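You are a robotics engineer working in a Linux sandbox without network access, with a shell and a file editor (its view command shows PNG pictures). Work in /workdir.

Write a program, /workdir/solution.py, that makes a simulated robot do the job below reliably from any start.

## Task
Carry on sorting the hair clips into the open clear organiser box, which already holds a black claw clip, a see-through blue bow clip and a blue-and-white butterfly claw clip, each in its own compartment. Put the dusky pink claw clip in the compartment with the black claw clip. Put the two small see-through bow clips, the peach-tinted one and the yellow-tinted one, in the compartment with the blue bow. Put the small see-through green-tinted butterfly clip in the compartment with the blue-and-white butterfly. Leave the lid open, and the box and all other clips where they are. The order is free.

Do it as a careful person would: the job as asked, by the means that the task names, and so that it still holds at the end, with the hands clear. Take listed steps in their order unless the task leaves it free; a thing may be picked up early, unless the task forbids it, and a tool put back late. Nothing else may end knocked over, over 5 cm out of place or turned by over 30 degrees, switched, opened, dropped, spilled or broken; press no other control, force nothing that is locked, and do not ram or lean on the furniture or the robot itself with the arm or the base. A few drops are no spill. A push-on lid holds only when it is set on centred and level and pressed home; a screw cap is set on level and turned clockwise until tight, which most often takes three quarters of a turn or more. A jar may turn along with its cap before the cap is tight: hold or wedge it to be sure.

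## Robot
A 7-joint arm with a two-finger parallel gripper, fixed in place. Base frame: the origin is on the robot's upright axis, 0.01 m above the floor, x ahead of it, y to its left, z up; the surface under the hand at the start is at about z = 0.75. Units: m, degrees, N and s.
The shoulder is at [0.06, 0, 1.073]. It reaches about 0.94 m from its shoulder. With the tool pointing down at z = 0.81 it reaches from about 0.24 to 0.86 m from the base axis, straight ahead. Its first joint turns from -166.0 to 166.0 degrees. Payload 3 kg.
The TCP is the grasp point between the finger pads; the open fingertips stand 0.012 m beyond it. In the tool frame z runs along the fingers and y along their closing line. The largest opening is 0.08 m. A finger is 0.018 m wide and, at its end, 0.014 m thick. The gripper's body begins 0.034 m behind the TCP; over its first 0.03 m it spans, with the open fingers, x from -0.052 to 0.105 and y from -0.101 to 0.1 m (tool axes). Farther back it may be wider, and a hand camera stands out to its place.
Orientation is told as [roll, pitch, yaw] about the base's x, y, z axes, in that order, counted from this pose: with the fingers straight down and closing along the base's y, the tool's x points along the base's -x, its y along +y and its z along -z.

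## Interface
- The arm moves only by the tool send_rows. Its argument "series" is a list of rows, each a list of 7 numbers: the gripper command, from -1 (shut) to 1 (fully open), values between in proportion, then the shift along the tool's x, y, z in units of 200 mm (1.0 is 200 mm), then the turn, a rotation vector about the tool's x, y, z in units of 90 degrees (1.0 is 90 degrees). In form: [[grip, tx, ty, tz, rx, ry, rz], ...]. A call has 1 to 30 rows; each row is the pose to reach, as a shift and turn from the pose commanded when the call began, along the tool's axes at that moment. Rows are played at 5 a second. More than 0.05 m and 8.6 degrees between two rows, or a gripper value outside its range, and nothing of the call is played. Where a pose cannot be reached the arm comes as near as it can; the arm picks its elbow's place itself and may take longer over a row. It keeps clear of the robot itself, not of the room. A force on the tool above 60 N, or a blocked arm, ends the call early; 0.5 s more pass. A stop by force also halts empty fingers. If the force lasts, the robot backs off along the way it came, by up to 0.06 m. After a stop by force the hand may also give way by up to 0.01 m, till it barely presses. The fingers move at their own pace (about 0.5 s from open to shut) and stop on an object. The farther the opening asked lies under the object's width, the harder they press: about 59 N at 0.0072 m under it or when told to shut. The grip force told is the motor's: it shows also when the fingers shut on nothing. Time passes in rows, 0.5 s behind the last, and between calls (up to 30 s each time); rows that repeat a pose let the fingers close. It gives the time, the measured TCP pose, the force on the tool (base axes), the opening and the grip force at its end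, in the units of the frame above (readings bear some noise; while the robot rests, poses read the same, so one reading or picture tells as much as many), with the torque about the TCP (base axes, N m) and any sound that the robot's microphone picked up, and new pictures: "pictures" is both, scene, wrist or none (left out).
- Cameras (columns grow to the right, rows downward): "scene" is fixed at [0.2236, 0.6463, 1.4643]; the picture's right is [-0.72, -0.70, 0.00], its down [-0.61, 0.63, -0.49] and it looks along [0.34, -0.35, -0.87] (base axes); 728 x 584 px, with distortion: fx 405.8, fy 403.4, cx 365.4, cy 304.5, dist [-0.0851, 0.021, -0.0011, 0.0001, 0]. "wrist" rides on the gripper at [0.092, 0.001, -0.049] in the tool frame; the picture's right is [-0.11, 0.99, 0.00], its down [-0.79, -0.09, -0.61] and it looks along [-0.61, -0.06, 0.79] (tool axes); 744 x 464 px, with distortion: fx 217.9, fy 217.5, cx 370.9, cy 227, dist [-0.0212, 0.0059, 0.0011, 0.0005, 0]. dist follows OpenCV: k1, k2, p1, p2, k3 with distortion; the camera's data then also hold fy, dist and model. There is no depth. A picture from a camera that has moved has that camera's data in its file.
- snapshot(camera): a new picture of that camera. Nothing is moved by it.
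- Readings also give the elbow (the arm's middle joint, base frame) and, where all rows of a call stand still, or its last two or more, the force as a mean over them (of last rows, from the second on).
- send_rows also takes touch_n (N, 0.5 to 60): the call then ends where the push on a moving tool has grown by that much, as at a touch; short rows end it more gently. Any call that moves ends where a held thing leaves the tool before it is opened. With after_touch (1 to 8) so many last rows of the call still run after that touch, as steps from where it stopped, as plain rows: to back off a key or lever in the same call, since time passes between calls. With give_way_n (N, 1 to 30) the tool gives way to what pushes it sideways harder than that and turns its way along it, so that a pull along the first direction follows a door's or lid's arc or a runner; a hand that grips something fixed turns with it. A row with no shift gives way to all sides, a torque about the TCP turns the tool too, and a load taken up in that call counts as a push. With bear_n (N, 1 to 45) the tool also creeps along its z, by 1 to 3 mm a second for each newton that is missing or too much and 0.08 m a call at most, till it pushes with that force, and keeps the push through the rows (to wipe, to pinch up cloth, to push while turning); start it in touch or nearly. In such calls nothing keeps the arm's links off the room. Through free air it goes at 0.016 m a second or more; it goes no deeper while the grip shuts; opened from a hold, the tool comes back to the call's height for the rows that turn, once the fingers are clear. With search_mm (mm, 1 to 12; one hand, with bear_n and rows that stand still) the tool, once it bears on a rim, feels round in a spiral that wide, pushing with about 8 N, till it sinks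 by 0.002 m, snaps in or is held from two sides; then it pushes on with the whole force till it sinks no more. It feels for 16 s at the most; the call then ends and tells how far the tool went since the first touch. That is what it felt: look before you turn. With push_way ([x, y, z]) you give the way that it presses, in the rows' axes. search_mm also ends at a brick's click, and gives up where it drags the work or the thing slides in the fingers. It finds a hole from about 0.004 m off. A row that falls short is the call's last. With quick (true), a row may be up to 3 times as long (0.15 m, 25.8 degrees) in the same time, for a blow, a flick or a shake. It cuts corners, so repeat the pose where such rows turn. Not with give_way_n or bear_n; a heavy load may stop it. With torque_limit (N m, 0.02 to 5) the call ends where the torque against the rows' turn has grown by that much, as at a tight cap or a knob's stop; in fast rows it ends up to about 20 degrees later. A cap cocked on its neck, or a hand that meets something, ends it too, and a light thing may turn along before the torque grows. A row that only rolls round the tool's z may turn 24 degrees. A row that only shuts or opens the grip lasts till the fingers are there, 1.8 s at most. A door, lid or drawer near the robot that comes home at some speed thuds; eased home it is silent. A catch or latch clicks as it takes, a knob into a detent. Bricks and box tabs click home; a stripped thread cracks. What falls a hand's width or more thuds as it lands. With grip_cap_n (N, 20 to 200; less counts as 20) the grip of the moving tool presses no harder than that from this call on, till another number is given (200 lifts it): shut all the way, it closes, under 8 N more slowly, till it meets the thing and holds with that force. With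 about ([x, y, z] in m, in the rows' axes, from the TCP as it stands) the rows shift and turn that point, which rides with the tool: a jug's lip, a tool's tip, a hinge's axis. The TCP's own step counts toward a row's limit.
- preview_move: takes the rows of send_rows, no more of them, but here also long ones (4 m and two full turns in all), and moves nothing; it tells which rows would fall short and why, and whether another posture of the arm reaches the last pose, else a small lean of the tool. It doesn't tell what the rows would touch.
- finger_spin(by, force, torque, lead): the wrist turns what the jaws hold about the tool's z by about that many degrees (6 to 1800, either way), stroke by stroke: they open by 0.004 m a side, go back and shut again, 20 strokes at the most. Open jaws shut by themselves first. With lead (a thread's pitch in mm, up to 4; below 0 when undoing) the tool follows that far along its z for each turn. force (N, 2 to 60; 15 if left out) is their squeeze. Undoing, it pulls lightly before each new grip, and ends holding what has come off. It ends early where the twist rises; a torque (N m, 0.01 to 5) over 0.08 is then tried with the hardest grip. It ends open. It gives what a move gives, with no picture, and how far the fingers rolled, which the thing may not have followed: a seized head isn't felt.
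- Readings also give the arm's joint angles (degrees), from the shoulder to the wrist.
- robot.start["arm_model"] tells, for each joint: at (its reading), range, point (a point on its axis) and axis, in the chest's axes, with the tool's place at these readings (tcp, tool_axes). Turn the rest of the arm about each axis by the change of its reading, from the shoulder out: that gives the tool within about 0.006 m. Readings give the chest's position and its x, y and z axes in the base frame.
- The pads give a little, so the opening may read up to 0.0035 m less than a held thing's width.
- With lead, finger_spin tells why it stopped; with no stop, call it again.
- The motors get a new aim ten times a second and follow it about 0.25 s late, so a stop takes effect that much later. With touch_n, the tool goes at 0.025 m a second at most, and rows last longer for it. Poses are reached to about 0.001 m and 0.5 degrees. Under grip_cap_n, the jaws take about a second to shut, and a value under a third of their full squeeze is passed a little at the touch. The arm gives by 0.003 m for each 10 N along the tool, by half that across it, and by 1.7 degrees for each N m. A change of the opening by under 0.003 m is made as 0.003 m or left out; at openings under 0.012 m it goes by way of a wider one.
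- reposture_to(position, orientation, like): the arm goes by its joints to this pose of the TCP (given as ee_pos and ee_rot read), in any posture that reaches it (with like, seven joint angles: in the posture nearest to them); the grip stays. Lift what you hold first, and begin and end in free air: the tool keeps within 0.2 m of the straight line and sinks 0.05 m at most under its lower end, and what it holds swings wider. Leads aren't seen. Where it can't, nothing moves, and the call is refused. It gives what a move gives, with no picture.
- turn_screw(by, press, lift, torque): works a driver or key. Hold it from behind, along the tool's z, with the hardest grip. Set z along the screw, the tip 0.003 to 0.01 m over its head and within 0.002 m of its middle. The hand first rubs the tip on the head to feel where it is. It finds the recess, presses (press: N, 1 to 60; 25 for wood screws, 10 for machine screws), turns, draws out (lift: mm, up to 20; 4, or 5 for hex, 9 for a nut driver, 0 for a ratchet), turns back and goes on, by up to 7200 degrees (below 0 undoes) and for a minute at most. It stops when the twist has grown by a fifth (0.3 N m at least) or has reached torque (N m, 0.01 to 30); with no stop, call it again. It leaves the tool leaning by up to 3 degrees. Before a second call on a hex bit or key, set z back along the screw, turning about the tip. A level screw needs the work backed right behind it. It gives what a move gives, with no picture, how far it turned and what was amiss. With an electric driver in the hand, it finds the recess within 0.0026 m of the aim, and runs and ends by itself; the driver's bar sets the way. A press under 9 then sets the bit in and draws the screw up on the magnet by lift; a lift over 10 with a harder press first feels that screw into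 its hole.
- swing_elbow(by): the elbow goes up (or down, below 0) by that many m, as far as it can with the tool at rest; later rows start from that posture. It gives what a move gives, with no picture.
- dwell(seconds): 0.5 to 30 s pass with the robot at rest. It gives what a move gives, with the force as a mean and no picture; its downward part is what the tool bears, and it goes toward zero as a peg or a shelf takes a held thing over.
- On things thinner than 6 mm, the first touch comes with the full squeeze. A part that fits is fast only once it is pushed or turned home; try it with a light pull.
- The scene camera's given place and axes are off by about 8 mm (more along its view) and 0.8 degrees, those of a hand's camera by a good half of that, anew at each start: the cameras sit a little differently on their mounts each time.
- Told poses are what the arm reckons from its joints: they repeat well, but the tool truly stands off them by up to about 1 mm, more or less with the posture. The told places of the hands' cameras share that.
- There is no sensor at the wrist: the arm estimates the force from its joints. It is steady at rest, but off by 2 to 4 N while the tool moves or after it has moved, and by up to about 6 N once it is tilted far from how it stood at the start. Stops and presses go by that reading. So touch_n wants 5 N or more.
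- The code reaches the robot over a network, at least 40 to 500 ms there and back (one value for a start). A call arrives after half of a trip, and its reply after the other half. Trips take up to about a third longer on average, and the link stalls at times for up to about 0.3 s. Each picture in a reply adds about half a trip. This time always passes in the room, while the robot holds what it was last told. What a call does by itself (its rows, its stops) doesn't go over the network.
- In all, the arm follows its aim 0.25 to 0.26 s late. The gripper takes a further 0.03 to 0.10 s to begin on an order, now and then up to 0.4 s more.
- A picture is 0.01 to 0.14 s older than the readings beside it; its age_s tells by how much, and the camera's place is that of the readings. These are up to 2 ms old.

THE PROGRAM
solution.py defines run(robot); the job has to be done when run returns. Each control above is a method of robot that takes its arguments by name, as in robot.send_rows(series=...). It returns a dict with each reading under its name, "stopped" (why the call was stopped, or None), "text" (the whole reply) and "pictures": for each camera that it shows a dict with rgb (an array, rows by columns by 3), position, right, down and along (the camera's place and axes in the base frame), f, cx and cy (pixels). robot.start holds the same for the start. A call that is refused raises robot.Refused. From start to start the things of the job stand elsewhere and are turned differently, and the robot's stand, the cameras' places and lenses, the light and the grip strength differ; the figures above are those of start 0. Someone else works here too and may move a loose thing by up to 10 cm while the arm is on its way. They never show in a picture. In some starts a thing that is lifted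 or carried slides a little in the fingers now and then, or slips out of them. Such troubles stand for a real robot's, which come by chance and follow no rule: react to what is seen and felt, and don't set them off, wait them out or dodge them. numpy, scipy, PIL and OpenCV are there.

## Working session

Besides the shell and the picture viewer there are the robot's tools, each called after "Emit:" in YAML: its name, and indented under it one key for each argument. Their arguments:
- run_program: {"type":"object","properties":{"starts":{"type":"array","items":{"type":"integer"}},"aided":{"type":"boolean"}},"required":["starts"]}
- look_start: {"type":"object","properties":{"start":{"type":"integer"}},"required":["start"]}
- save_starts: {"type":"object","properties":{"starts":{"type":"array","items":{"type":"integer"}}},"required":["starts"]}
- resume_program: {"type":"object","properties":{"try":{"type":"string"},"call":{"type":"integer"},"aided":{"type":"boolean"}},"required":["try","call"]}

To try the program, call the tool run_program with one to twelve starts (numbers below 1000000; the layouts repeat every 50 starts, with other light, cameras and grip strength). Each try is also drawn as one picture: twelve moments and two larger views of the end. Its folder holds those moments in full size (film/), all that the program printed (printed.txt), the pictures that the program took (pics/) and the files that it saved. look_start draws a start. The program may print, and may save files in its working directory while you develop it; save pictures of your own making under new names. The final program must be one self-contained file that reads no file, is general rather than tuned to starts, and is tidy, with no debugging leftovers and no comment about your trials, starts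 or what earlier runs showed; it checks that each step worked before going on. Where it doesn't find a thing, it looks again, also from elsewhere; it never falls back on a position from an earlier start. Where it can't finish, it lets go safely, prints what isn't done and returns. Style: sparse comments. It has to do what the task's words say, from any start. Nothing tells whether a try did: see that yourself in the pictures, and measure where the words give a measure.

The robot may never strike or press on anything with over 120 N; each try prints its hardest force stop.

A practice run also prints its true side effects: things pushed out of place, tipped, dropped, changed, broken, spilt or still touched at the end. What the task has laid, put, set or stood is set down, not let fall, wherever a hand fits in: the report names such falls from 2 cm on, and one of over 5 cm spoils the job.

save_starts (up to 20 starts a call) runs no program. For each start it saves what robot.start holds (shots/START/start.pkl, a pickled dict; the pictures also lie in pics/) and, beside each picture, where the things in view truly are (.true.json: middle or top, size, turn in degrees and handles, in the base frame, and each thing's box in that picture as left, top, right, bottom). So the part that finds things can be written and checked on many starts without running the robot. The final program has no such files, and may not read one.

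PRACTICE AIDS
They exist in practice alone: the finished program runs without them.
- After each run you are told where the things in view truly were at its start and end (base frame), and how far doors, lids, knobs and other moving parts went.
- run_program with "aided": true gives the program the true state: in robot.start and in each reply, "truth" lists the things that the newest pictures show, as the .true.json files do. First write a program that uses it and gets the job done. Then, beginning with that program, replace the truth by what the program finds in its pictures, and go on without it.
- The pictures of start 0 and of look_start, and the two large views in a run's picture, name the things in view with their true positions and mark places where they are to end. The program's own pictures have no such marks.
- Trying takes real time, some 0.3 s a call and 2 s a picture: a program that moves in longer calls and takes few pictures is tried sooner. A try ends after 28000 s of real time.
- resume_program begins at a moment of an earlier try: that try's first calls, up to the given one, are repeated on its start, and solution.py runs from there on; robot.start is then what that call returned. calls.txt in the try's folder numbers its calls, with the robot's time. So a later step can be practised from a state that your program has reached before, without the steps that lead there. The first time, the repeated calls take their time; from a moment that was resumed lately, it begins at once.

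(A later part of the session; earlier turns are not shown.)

```bash
cd /workdir && ls && ls runs | tail -20 && wc -l src/*.py dev/tail.py && cat build.sh
```

```text
build.sh
dev
pics
runs
shots
solution.py
src
start0
009_start6
010_start10
010_start3
011_start13
011_start19
012_start0
012_start12
012_start14
012_start15
012_start18
012_start21
012_start22
012_start25
012_start26
012_start28
012_start4
012_start7
013_start12
013_start13
013_start3
   71 src/a_head.py
  116 src/b_view.py
  117 src/c_arm.py
  133 src/d_box.py
  168 src/e_clips.py
   80 src/f_plan.py
  240 src/g_job.py
   40 dev/tail.py
  965 total
#!/bin/bash
# ./build.sh dev [extra.py] | final
cd /workdir
if [ "$1" = final ]; then cat src/*.py | grep -v '^ *trace(' > solution.py; else cat src/*.py dev/tail.py $2 > solution.py; fi
python3 -c "import solution" && wc -l solution.py; date
```

```bash
cd /workdir && cat src/a_head.py src/b_view.py src/c_arm.py
```

```text
"""Sort four hair clips into the compartments of the organiser box that hold their like."""
import collections
import contextlib
import functools
import itertools

import cv2
import numpy as np
from scipy import ndimage
from scipy.optimize import least_squares
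from scipy.spatial.transform import Rotation

UP = np.array([0.0, 0.0, 1.0])
TOOL_DOWN = np.diag([-1.0, 1.0, -1.0])
SHOULDER = np.array([0.06, 0.0, 1.073])
TIP = 0.012
DESK_HEIGHTS = np.arange(0.742, 0.78, 0.004)
HOVER = 0.085
CARRY = 0.038
CLAW_GRIP = 0.014
FRONT = -0.11
# Where to look for clips from: distance from the shoulder's axis, swing from the box, spin of the hand.
SURVEYS = [[(0.5, -22, 90), (0.52, 3, 90), (0.55, 28, 90), (0.76, 30, 90), (0.76, 12, 90)],
           [(0.78, 18, -90), (0.76, 36, -90), (0.56, 36, -90), (0.58, 16, -90), (0.42, 20, -90), (0.48, -8, -90)],
           [(0.48, -30, 0), (0.42, 0, 0), (0.44, 30, 0), (0.62, 36, 0), (0.62, 12, 0), (0.78, 14, 0), (0.78, 32, 0)]]


def turn(axis, degrees):
    return Rotation.from_euler(axis, degrees, degrees=True).as_matrix()


def wrap(angle, period=360.0):
    return (angle + period / 2) % period - period / 2


def heading(degrees):
    return np.array([np.cos(np.radians(degrees)), np.sin(np.radians(degrees)), 0.0])


def bearing(p):
    return np.degrees(np.arctan2(p[1] - SHOULDER[1], p[0] - SHOULDER[0]))


def radius(p):
    return np.hypot(p[0] - SHOULDER[0], p[1] - SHOULDER[1])


def polar(r, degrees, z):
    return at_height(SHOULDER + r * heading(degrees), z)


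def at_height(p, z):
    return np.array([p[0], p[1], z], float)


def apart(p, q):
    return float(np.hypot(p[0] - q[0], p[1] - q[1]))


def corners(*spans):
    return np.array(list(itertools.product(*spans)), float)


def blur(image, sigma):
    return cv2.GaussianBlur(image, (0, 0), sigma)


def slopes(image):
    down, right = np.gradient(image)
    return right + 1j * down


# ---------------------------------------------------------------- pictures

PAD_CORNER = np.array([0.0085, 0.0092, 0.0099])
PAD_EDGES = np.array([[[0.0085, 0.0015, 0.0099], [0.0085, 0.0082, 0.0099]],
                      [[0.0085, 0.0092, 0.0089], [0.0088, 0.0094, -0.004]],
                      [[-0.0088, 0.0075, -0.005], [-0.0088, 0.002, -0.005]]])


def finger_parts(width):
    """Corner points of convex pieces of both fingers, in the tool frame."""
    parts = []
    for side in (-1, 1):
        pad = corners((-0.009, 0.009), (0.0, 0.015), (-0.007, TIP))
        shank = np.vstack([corners((-0.009, 0.009), (0.006, 0.015), [-0.004]),
                           corners((-0.0105, 0.0105), (0.011, 0.0265), (-0.021, -0.036))])
        parts += [(part + [0, width / 2, 0]) * [1, side, 1] for part in (pad, shank)]
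    return parts


def camera_pose(picture):
    axes = np.array([picture["right"], picture["down"], picture["along"]], float).T
    return np.array(picture["position"], float), Rotation.from_matrix(axes).as_matrix()


class View:
    """A wrist picture. `mount` is the shared correction of the camera's told place and axes."""

    def __init__(self, picture, tcp, axes, width, mount):
        self.rgb = np.asarray(picture["rgb"])
        self.told_place, self.told_axes = camera_pose(picture)
        self.focal = np.array([picture["f"], picture.get("fy", picture["f"])], float)
        self.middle = np.array([picture["cx"], picture["cy"]], float)
        self.dist = np.array(picture.get("dist", np.zeros(5)), float)
        self.tcp, self.tool_axes, self.width, self.mount = tcp, axes, width, mount
        self.clear = self.clear_of_hand()

    def pose(self):
        return (self.told_place + self.told_axes @ self.mount[:3],
                self.told_axes @ Rotation.from_rotvec(self.mount[3:]).as_matrix())

    def project(self, points):
        place, axes = self.pose()
        local = (np.asarray(points) - place) @ axes
        depth = np.maximum(local[..., 2], 1e-4)
        x, y = local[..., 0] / depth, local[..., 1] / depth
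        r2 = np.minimum(x * x + y * y, 6.0)
        k1, k2, p1, p2, k3 = self.dist
        gain = 1 + r2 * (k1 + r2 * (k2 + r2 * k3))
        near = r2 < 6.0
        u = x * gain + near * (2 * p1 * x * y + p2 * (r2 + 2 * x * x))
        v = y * gain + near * (2 * p2 * x * y + p1 * (r2 + 2 * y * y))
        return np.stack([u, v], -1) * self.focal + self.middle

    def clear_of_hand(self):
        mask = np.ones(self.rgb.shape[:2], np.uint8)
        body = corners((-0.02, 0.02), (-0.102, 0.102), (-0.034, -0.06))
        for part in finger_parts(self.width) + [body]:
            pixels = self.project(self.tcp + part @ self.tool_axes.T)
            cv2.fillConvexPoly(mask, cv2.convexHull(np.clip(pixels, -9999, 9999).astype(np.int32)), 0)
        margin = int(self.focal[0] * (0.025 if self.mount.any() else 0.09))
        return cv2.erode(mask, np.ones((2 * margin + 1,) * 2, np.uint8))

    def sample(self, points, image=None):
        """Values of the picture at a 2-D array of points, and where they are really seen."""
        pixels = np.clip(self.project(points), -9, 9999).astype(np.float32)
        image = self.rgb.astype(np.float32) if image is None else image
        values = cv2.remap(image, pixels, None, cv2.INTER_LINEAR, borderMode=cv2.BORDER_REPLICATE)
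        return values, cv2.remap(self.clear, pixels, None, cv2.INTER_NEAREST) > 0


class Sheet:
    """A level square grid of points; its columns run along `yaw`."""

    def __init__(self, centre, half, step, yaw=0.0):
        self.centre, self.step = np.array(centre, float), step
        self.half = int(round(half / step))
        self.axes = np.array([heading(yaw), heading(yaw + 90)])
        self.size = 2 * self.half + 1

    def point(self, cell):
        return self.centre + (np.asarray(cell, float) - self.half) * self.step @ self.axes

    def cell(self, point):
        return (np.asarray(point) - self.centre) @ self.axes.T / self.step + self.half

    def points(self):
        return self.point(np.stack(np.meshgrid(np.arange(self.size), np.arange(self.size)), -1))


def pad_corners(views):
    """The outer tip corner of each dark finger pad: its place in the first view, and its pixel."""
    view = views[0]
    same = [v.rgb.mean(-1) for v in views if abs(v.width - view.width) < 0.0003]
    grey = blur(np.log(np.percentile(same, 60, axis=0) + 8).astype(np.float32), 0.7)
    rises = np.gradient(grey)[::-1]
    along = np.linspace(0, 1, 10)[:, None, None]
    edges = (PAD_EDGES[:, 0] + along * (PAD_EDGES[:, 1] - PAD_EDGES[:, 0]))
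    places, pixels = [], []
    for side in (-1, 1):
        outline, corner = (view.tcp + ((part + [0, view.width / 2, 0]) * [1, side, 1]) @ view.tool_axes.T
                           for part in (edges, PAD_CORNER))
        line = view.project(outline)
        outward = np.gradient(line, axis=0)[..., ::-1] * [side, -side]
        outward /= np.linalg.norm(outward, axis=-1, keepdims=True)
        shift = np.zeros(2)
        for span, step in ((0.12 * view.focal[0], 1.0), (1.0, 0.1)):
            shifts = shift + corners(*[np.arange(-span, span, step)] * 2)
            spots = np.moveaxis(line + shifts[:, None, None], -1, 0)[::-1]
            rise = sum(ndimage.map_coordinates(rises[k], spots, order=1 if step == 1 else 3) * outward[..., k]
                       for k in (0, 1))
            shift = shifts[np.tanh(rise / 0.25).sum((1, 2)).argmax()]
        places.append(corner)
        pixels.append(view.project(corner) + shift)
    return np.array(places), np.array(pixels)


# ---------------------------------------------------------------- the arm

class Setback(Exception):
    """A step did not work; it may be tried again."""


class GiveUp(Exception):
    pass


def tool_axes(p, spin, lean):
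    """Spin 0 has the camera on the base's side; a lean points the fingers away from the base."""
    return turn("z", bearing(p)) @ turn("y", -lean) @ turn("z", spin) @ TOOL_DOWN


def stretch(p, lean):
    """Distance from the shoulder to the wrist."""
    sin, cos = np.sin(np.radians(lean)), np.cos(np.radians(lean))
    return np.hypot(radius(p) - 0.207 * sin - 0.088 * cos, p[2] + 0.207 * cos - 0.088 * sin - SHOULDER[2])


def least_lean(p):
    leans = np.arange(0.0, 46.0)
    return leans[np.maximum(stretch(p, leans), 0.714).argmin()]


def within_reach(p, lean, limit=0.714):
    places = [polar(r, bearing(p), p[2]) for r in np.arange(radius(p), 0.0, -0.001)]
    return next((place for place in places if stretch(place, lean) <= limit), places[-1])


class Arm:
    def __init__(self, robot):
        self.robot = robot
        self.calls_left = 600
        self.opening = 0.08
        self.mount = np.zeros(6)
        self.read(robot.start)
        place, axes = camera_pose(robot.start["pictures"]["wrist"])
        self.camera_place, self.camera_axes = (place - self.tcp) @ self.axes, self.axes.T @ axes

    def read(self, reply):
        self.width = reply["width"]
        self.stopped = reply.get("stopped")
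        self.set_pose(np.array(reply["ee_pos"], float), turn("xyz", reply["ee_rot"]) @ TOOL_DOWN)

    def set_pose(self, tcp, axes):
        self.tcp, self.axes = tcp, axes
        rest = turn("z", -bearing(tcp)) @ axes @ TOOL_DOWN
        self.lean = np.degrees(np.arctan2(-rest[0, 2], rest[2, 2]))
        rest = turn("y", self.lean) @ rest
        self.spin = 45 + wrap(np.degrees(np.arctan2(rest[1, 0], rest[0, 0])) - 45)

    def holding(self):
        return self.opening == 0 and self.width > 0.004

    def send(self, poses, **options):
        self.calls_left -= 1
        if self.calls_left == 0:
            raise GiveUp("too many tries")
        rows = [np.r_[self.opening / 0.04 - 1, (p - self.tcp) @ self.axes / 0.2,
                      Rotation.from_matrix(self.axes.T @ axes).as_rotvec(degrees=True) / 90].tolist()
                for p, axes in poses]
        self.read(self.robot.send_rows(series=rows, **options))

    def path(self, goal, spin, lean, step):
        """Poses on a line, or on an arc round the base if the swing is wide. Long rolls come first."""
        swing, tilt = abs(bearing(goal) - bearing(self.tcp)), abs(lean - self.lean)
        count = int(max(np.linalg.norm(goal - self.tcp) / step, (swing + tilt) / 3.0)) + 1
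        rolls = int(max(0.0, abs(spin - self.spin) + swing + tilt - 7.2 * count) / 22)
        roll = 22 * np.sign(spin - self.spin)
        poses = [(self.tcp, self.axes @ turn("z", -roll * (k + 1))) for k in range(rolls)]
        rolled = self.spin + roll * rolls
        count = max(count, int((abs(spin - rolled) + swing + tilt) / 7.2) + 1)
        if swing > 40:
            ends = [(radius(p), bearing(p), p[2]) for p in (self.tcp, goal)]
            places = [polar(*state) for state in np.linspace(*ends, count + 1)]
        else:
            places = np.linspace(self.tcp, goal, count + 1)
        angles = np.linspace((rolled, self.lean), (spin, lean), count + 1)
        return poses + [(p, tool_axes(p, *pair)) for p, pair in zip(places[1:], angles[1:])]

    def move(self, goal, spin=None, lean=None, step=0.04, **options):
        spin = self.spin if spin is None else spin
        lean = least_lean(goal) if lean is None else lean
        for _ in range(5):
            poses = self.path(goal, spin, lean, step)
            self.send(poses[:30], **options)
            if self.stopped or len(poses) <= 30:
                break
        if self.stopped and not options:
            raise Setback(self.stopped)

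    def feel(self, goal, spin, lean, step=0.002):
        """Goes slowly toward the goal, as far as the first touch."""
        self.move(goal, spin, lean, step, touch_n=5.5)

    def rise(self, z, step=0.02):
        if z > self.tcp[2]:
            self.move(at_height(self.tcp, z), self.spin, self.lean, step)

    def jaws(self, opening):
        self.opening = float(np.clip(opening, 0.0, 0.08))
        self.send([(self.tcp, self.axes)] * (3 if opening else 6), grip_cap_n=20)

    def look(self):
        picture = self.robot.snapshot(camera="wrist")["pictures"]["wrist"]
        place, axes = camera_pose(picture)
        axes = axes @ self.camera_axes.T
        self.set_pose(place - axes @ self.camera_place, axes)
        return View(picture, self.tcp, self.axes, self.width, self.mount)

    def look_from(self, place, spin):
        self.move(within_reach(place, 25), spin)
        return self.look()
```

```bash
cd /workdir && cat src/d_box.py src/e_clips.py
```

```text
# ---------------------------------------------------------------- the box

PITCH = 0.0375
DIVIDER_TOP = 0.0528
FLOOR = 0.0018
RIM = 0.055
HALF_LENGTH, HALF_WIDTH = 0.112, 0.0472
DIVIDERS = PITCH * np.arange(-2, 3)
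MIDDLES = PITCH * np.arange(-2.5, 3)


def log_grey(view):
    return np.log(view.rgb.mean(-1).astype(np.float32) + 8)


def line_votes(flat, seen, step, offsets, length):
    """How well faint bright lines run down the picture at these offsets from each cell."""
    smooth = cv2.GaussianBlur(flat, (0, 0), sigmaX=0.0013 / step, sigmaY=0.004 / step)
    ridge = -cv2.Sobel(smooth, -1, 2, 0, ksize=1) * (0.001 / step) ** 2
    votes = seen * np.tanh(ridge / 0.003) / (1 + cv2.blur(ridge ** 2, (7, 7)) / 0.02 ** 2)
    votes = cv2.blur(votes, (1, int(length / step) | 1), borderType=cv2.BORDER_CONSTANT)
    return sum(cv2.warpAffine(votes, np.float32([[1, 0, -offset / step], [0, 1, 0]]), votes.shape[::-1])
               for offset in offsets) / len(offsets)


def search_box(views, centre, half, heights, yaws, step=0.002):
    """The place, yaw and desk height at which the box's bright edges fit the pictures best."""
    best = (-1.0, None, None)
    for desk in heights:
        layers = [[view.sample(Sheet(at_height(centre, desk + level), half, step).points(), log_grey(view))
                   for view in views] for level in (DIVIDER_TOP, FLOOR)]
        for yaw in yaws:
            sheet = Sheet(at_height(centre, desk), half, step, yaw)
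            rotation = cv2.getRotationMatrix2D((sheet.half, sheet.half), yaw, 1.0)
            across = along = 0.0
            for layer, flare in zip(layers, (0.0027, 0.0)):
                ends, sides = np.outer([HALF_LENGTH + flare, HALF_WIDTH + flare], [-1, 1])
                for maps in layer:
                    flat, seen = (cv2.warpAffine(np.float32(m), rotation, m.shape) for m in maps)
                    across += line_votes(flat, seen, step, [*DIVIDERS, *ends], 0.09)
                    along += line_votes(flat.T, seen.T, step, sides, 0.215).T
            _, top, _, cell = cv2.minMaxLoc(np.minimum(across + along, 3 * across) / (4 * len(views)))
            if top > best[0]:
                best = (top, sheet.point(cell), yaw)
    return best[1:]


def box_edges():
    """Pieces of the box's bright edges, in its own frame."""
    edges = [[(u, v, DIVIDER_TOP), (u, v + 0.026, DIVIDER_TOP)] for u in DIVIDERS for v in (-0.039, -0.013, 0.013)]
    edges += [[(u, -0.036, FLOOR), (u, -0.004, FLOOR)] for u in (-HALF_LENGTH, *DIVIDERS, HALF_LENGTH)]
    edges += [[(u, v, FLOOR), (u + 0.04, v, FLOOR)] for u in np.arange(-0.1, 0.09, 0.04)
              for v in (-HALF_WIDTH, HALF_WIDTH)]
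    edges = np.array(edges)
    return edges[:, :1] + np.linspace(0, 1, 25)[:, None] * (edges[:, 1:] - edges[:, :1])


def trace_edges(view, edges, span):
    """Which edges show near their expected place, their middle pixels, and their normals in mm per pixel."""
    pixels = view.project(edges)
    place, axes = view.pose()
    normal = (pixels[:, -1] - pixels[:, 0])[:, ::-1] * [1, -1]
    normal /= np.linalg.norm(normal, axis=1, keepdims=True)
    scale = 0.001 * view.focal[0] / np.maximum((edges[:, 12] - place) @ axes[:, 2:], 0.02)
    offsets = np.arange(-60, 61) * 0.1
    spots = pixels[:, :, None] + (normal * scale)[:, None, None] * offsets[:, None]
    profiles = ndimage.map_coordinates(log_grey(view), [spots[..., 1], spots[..., 0]], order=1, mode="nearest")
    ridge = np.median(-36 * ndimage.gaussian_filter1d(profiles, 6, axis=2, order=2), axis=1)
    ridge[:, np.abs(offsets) > span] = -1
    found = offsets[ridge.argmax(1)]
    shown = view.sample(edges)[1].all(1) & (ridge.max(1) > 0.01) & (np.abs(found) < span - 0.2)
    return shown, (pixels[:, 12] + normal * scale * found[:, None])[shown], (normal / scale)[shown]


def fit_mount(view, pads, more_errors=lambda rest: [], rest=()):
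    """Corrects the camera's mount so that the pads, and whatever else is given, appear where they are."""
    spread = np.array([0.004] * 3 + [0.007] * 3)

    def errors(x):
        view.mount[:] = x[:6]
        return np.r_[0.7 * (view.project(pads[0]) - pads[1]).ravel(), 0.15 * x[:6] / spread, more_errors(x[6:])]

    loss = "cauchy" if len(rest) else "linear"
    x = least_squares(errors, np.r_[view.mount, rest], loss=loss, f_scale=0.4, x_scale="jac").x
    view.mount[:] = x[:6]
    return x[6:]


class Box:
    """The organiser: u runs along its row of compartments, v toward its lid, h up from the desk."""

    def __init__(self, centre, yaw):
        self.centre, self.yaw = np.array(centre, float), yaw
        self.axes = turn("z", yaw)

    def point(self, local):
        return self.centre + np.asarray(local, float) @ self.axes.T

    def local(self, point):
        return (np.asarray(point) - self.centre) @ self.axes

    def gap(self, points):
        """Level distance from the box and its open lid."""
        beyond = np.maximum(np.abs(self.local(points)[..., :2] - [0, 0.062]) - [0.119, 0.118], 0)
        return np.linalg.norm(beyond, axis=-1)

    def settled(self, views, height_known=True):
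        """Like `fitted`, but the box may also be one compartment further along."""
        boxes = [Box(self.point([shift, 0, 0]), self.yaw) for shift in (0, -PITCH, PITCH)]
        return max((box.fitted(views, None, height_known) for box in boxes), key=lambda fit: fit[1])

    def fitted(self, views, pads=None, height_known=True):
        """The box moved onto its edges in the pictures, and the share of edges that agree with it."""
        edges, x = box_edges(), np.r_[self.centre, self.yaw]
        for span in (4.0, 3.0, 2.0, 2.0):
            traces = [trace_edges(view, Box(x[:3], x[3]).point(edges), span) for view in views]

            def errors(x):
                middles = Box(x[:3], x[3]).point(edges[:, 12])
                return np.concatenate([((view.project(middles[shown]) - pixels) * normal).sum(1)
                                       for view, (shown, pixels, normal) in zip(views, traces)])

            if pads:
                x = fit_mount(views[0], pads, errors, x)
            else:
                unit = np.array([0.001, 0.001, 0.0 if height_known else 0.001, 0.5])
                x = x + unit * least_squares(lambda step: np.r_[errors(x + unit * step), 0.01 * step],
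                                             np.zeros(4), loss="cauchy", f_scale=0.2 * span).x
        box = Box(x[:3], x[3])
        in_sight = sum(view.sample(box.point(edges))[1].all(1).sum() for view in views)
        return box, (np.abs(errors(x)) < 0.5).sum() / max(in_sight, 15 * len(views))


# ---------------------------------------------------------------- the clips

WING_HEIGHT = 0.008
# One wing's bright edge line in mm, from the knot outward; the other wing is its mirror image.
WINGS = {
    "peach bow": [(3, 1.7), (11, 1.7), (12.7, -1), (12.3, -4), (10.5, -7), (8, -7.3), (9, -10.7), (7.3, -12),
                  (4.3, -8.7), (2, -1), (2, 3.5), (6.5, 10.5), (10.3, 11.6), (13.5, 7), (13.7, 3.3), (11, 1.7)],
    "yellow bow": [(3, 1.7), (12, 1.7), (14, -1), (14, -4.3), (12, -6.7), (9.3, -6.7), (10, -11), (8, -11.7),
                   (4.7, -8.5), (2, -1), (2, 4.7), (7.3, 10.7), (11.7, 11.7), (15, 7.3), (15.2, 3.7), (12, 1.7)],
    "green butterfly": [(3, -0.6), (12, -0.6), (13.3, -3.5), (12.3, -8), (11, -9.7), (7.5, -9.3), (2, -3.3),
                        (1.7, 1.7), (7.3, 9.3), (11.3, 10.2), (14, 5), (14.7, 1.5), (12, -0.6)],
}
BAR_RED = {"peach bow": 0.085, "yellow bow": 0.033, "green butterfly": -0.027}
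CLAW = "pink claw"
PINK = 0.15
FINE = 0.0006

Clip = collections.namedtuple("Clip", "name middle yaw")


class Patch:
    """A picture laid flat on a sheet, and how it differs from the bare desk around."""

    def __init__(self, view, sheet):
        flat, self.seen = view.sample(sheet.points())
        mm = 0.001 / sheet.step
        self.desk = np.log(cv2.medianBlur(flat.astype(np.uint8), min(int(100 * mm) | 1, 255)) + np.float32(8))
        logs = np.log(flat + 8)
        fine = blur(logs, 1.2 * mm)
        self.lines = blur(logs.mean(-1), 0.4 * mm) - blur(logs.mean(-1), 1.5 * mm)
        self.busy = np.sqrt(blur(((fine - blur(logs, 3 * mm)) ** 2).mean(-1), 2 * mm))
        red, green, blue = np.moveaxis(fine - self.desk, -1, 0)
        self.light, self.red, self.blue = (red + green + blue) / 3, red - green, blue - (red + green) / 2


def spots(view, desk):
    """Small things that lie by themselves, as (likeness, is pink and solid, place)."""
    place, axes = view.pose()
    height = place[2] - desk
    sheet = Sheet(at_height(place + 0.6 * height * axes[:, 2], desk + WING_HEIGHT), 1.5 * height, 0.0015)
    patch = Patch(view, sheet)
    lumps = blur(np.minimum(patch.busy, 0.04), 6)
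    peaks = (lumps == ndimage.maximum_filter(lumps, 11)) & (lumps > 0.006)
    pink = blur(np.float32(patch.red > PINK), 7)
    peaks = (peaks & (pink < 0.3)) | ((pink == ndimage.maximum_filter(pink, 11)) & (pink > 0.6))
    peaks &= np.ptp(patch.desk - np.median(patch.desk[patch.seen], axis=0), axis=-1) < 0.2
    slope = slopes(patch.light)
    offsets = corners(*[range(-24, 25)] * 2).astype(int)
    span = np.hypot(*offsets.T) * sheet.step
    found = []
    for cell in np.argwhere(peaks[24:-24, 24:-24]) + 24:
        solid = pink[tuple(cell)] > 0.6
        core = tuple((cell + offsets[span < 0.014]).T)
        ring = tuple((cell + offsets[np.abs(span - (0.034 if solid else 0.028)) < 0.002]).T)
        if not patch.seen[core].all() or patch.seen[ring].mean() < 0.6:
            continue
        if solid:
            likeness = pink[tuple(cell)] - 3 * (patch.red[ring] > PINK).mean() - (patch.light[ring] < -0.5).mean()
        else:
            straight = abs((slope[core] ** 2).sum()) / (np.abs(slope[core]) ** 2).sum()
            likeness = 1 - np.percentile(patch.busy[ring], 60) / min(np.percentile(patch.busy[core], 40), 0.02)
            likeness -= 3 * (patch.light[core] < -0.55).mean() + 3 * max(straight - 0.6, 0)
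        found.append((likeness, solid, sheet.point(cell[::-1])))
    return found


@functools.lru_cache(maxsize=None)
def wing_pattern(name, yaw):
    sheet = Sheet(np.zeros(3), 36 * FINE, FINE / 4)
    pattern = np.zeros((sheet.size,) * 2, np.float32)
    for side in (-1, 1):
        wing = np.array(WINGS[name]) * [0.001 * side, 0.001] @ [heading(yaw), heading(yaw + 90)]
        cells = [np.round(sheet.cell(wing)).astype(np.int32)]
        cv2.fillPoly(pattern, cells, 0.4)
        cv2.polylines(pattern, cells, False, 1.0, int(0.0018 / sheet.step))
    return (blur(pattern, 0.0005 / sheet.step) - blur(pattern, 0.0015 / sheet.step))[::4, ::4].copy()


def tint_misfit(views, clip):
    """How far the bar under the wings is from this clip's tint, and from being pale."""
    patches = [Patch(view, Sheet(clip.middle, 0.04, 0.001, clip.yaw)) for view in views]
    red = np.mean([patch.red[38:43, 30:51] for patch in patches])
    dark = np.mean([patch.light[28:53, 24:57] < -0.6 for patch in patches])
    return 2.5 * max(abs(red - BAR_RED[clip.name]) - 0.015, 0) + max(dark - 0.04, 0)


def match_wings(views, guess, desk, names):
    """The upright see-through clip whose edge lines and tint fit best, and how well."""
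    sheet = Sheet(at_height(guess, desk + WING_HEIGHT), 0.048, FINE)
    patches = [Patch(view, sheet) for view in views]
    lines = sum(np.tanh(patch.lines / 0.04) * patch.seen for patch in patches)
    matches = []
    for name in names:
        fits = {yaw: cv2.minMaxLoc(cv2.matchTemplate(lines, wing_pattern(name, yaw), cv2.TM_CCORR_NORMED))
                for yaw in range(0, 360, 5)}
        yaw = max(fits, key=lambda yaw: fits[yaw][1])
        clip = Clip(name, at_height(sheet.point(np.add(fits[yaw][3], 36)), desk + 0.003), yaw)
        matches.append((clip, fits[yaw][1] - tint_misfit(views, clip)))
    return max(matches, key=lambda match: match[1])


def nearest_piece(mask, least):
    """The piece of the mask, of at least that many cells, that lies nearest to its middle."""
    labels, count = ndimage.label(mask)
    pieces = [labels == k for k in 1 + np.flatnonzero(np.bincount(labels.ravel())[1:] >= least)]
    piece = min(pieces, key=lambda p: np.linalg.norm(np.argwhere(p).mean(0) - len(p) / 2), default=mask & False)
    return ndimage.binary_fill_holes(piece)


def carve(views, sheet, masks, heights):
    """For each cell of the sheet: at how many of these heights it falls inside every view's mask."""
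    depth = 0
    for z in heights:
        inside = True
        for view, mask in zip(views, masks):
            place = view.pose()[0]
            zoom = cv2.getRotationMatrix2D(tuple(sheet.cell(place)), 0, (place[2] - z) / (place[2] - sheet.centre[2]))
            inside = inside & (cv2.warpAffine(np.float32(mask), zoom, mask.shape) > 0.5)
        depth = depth + inside
    return depth


def measure_claw(views, guess, desk):
    """The pink claw clip near the guess, or None. Its ribs run 10 degrees off its hinge."""
    sheet = Sheet(at_height(guess, desk + 0.014), 0.075, FINE)
    masks, ribs = [], []
    for view in views:
        patch = Patch(view, sheet)
        pink = ndimage.binary_opening(patch.red > PINK, iterations=2)
        glint = ndimage.binary_dilation(pink, iterations=8) & (patch.light > 0.45)
        masks.append(nearest_piece(pink | glint, 0.0006 / FINE ** 2))
        ribs.append(slopes(blur(patch.lines, 1))[ndimage.binary_erosion(masks[-1], iterations=4)])
    outline = np.argwhere(carve(views, sheet, masks, desk + np.arange(0.002, 0.03, 0.002)) >= 3)[:, ::-1]
    if len(outline) < 0.0005 / FINE ** 2:
        return None
    ribs = np.concatenate(ribs)
    rough, exact = (np.angle((np.tanh(np.abs(ribs) / 0.03) * np.exp(1j * n * np.angle(ribs))).sum(), True) / n
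                    for n in (2, 4))
    yaw = rough + wrap(exact - rough, 90) + 90 - 10
    local = sheet.point(outline) @ turn("z", yaw)
    size = np.ptp(local, axis=0)[:2]
    if size.min() < 0.025 or size.max() > 0.048:
        return None
    return Clip(CLAW, turn("z", yaw) @ (local.min(0) + local.max(0)) / 2, yaw)


def read_homes(views, box):
    """For each clip: its compartment's middle along the box, and the end (in v) that is still free."""
    def in_all_views(height, value):
        patches = [Patch(view, Sheet(box.point([0, 0, height]), 0.15, 0.0015, box.yaw)) for view in views]
        least = np.min([np.where(patch.seen, value(patch), 1.0) for patch in patches], axis=0)
        least = blur(np.float32(np.maximum(least, 0)), 3)[72:129]
        return np.array([least[:, k - 5:k + 6].max(1) for k in np.round(100 + MIDDLES / 0.0015).astype(int)])

    homes, free = {}, list(range(len(MIDDLES)))
    for names, height, value, least in (([CLAW], 0.014, lambda p: -p.light, 0.2),
                                        (["green butterfly"], 0.033, lambda p: p.blue - p.red, 0.05),
                                        (["peach bow", "yellow bow"], 0.01, lambda p: p.blue - p.red, 0.015)):
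        strength = in_all_views(height, value)
        k = max(free, key=lambda k: strength[k].max())
        trace("homes", names[0], np.round(strength.max(1), 3), strength[k].argmax() * 1.5 - 42)
        if strength[k].max() < least:
            return None
        free.remove(k)
        homes.update({name: (MIDDLES[k], -1 if strength[k].argmax() > 24 else 1) for name in names})
    return homes
```

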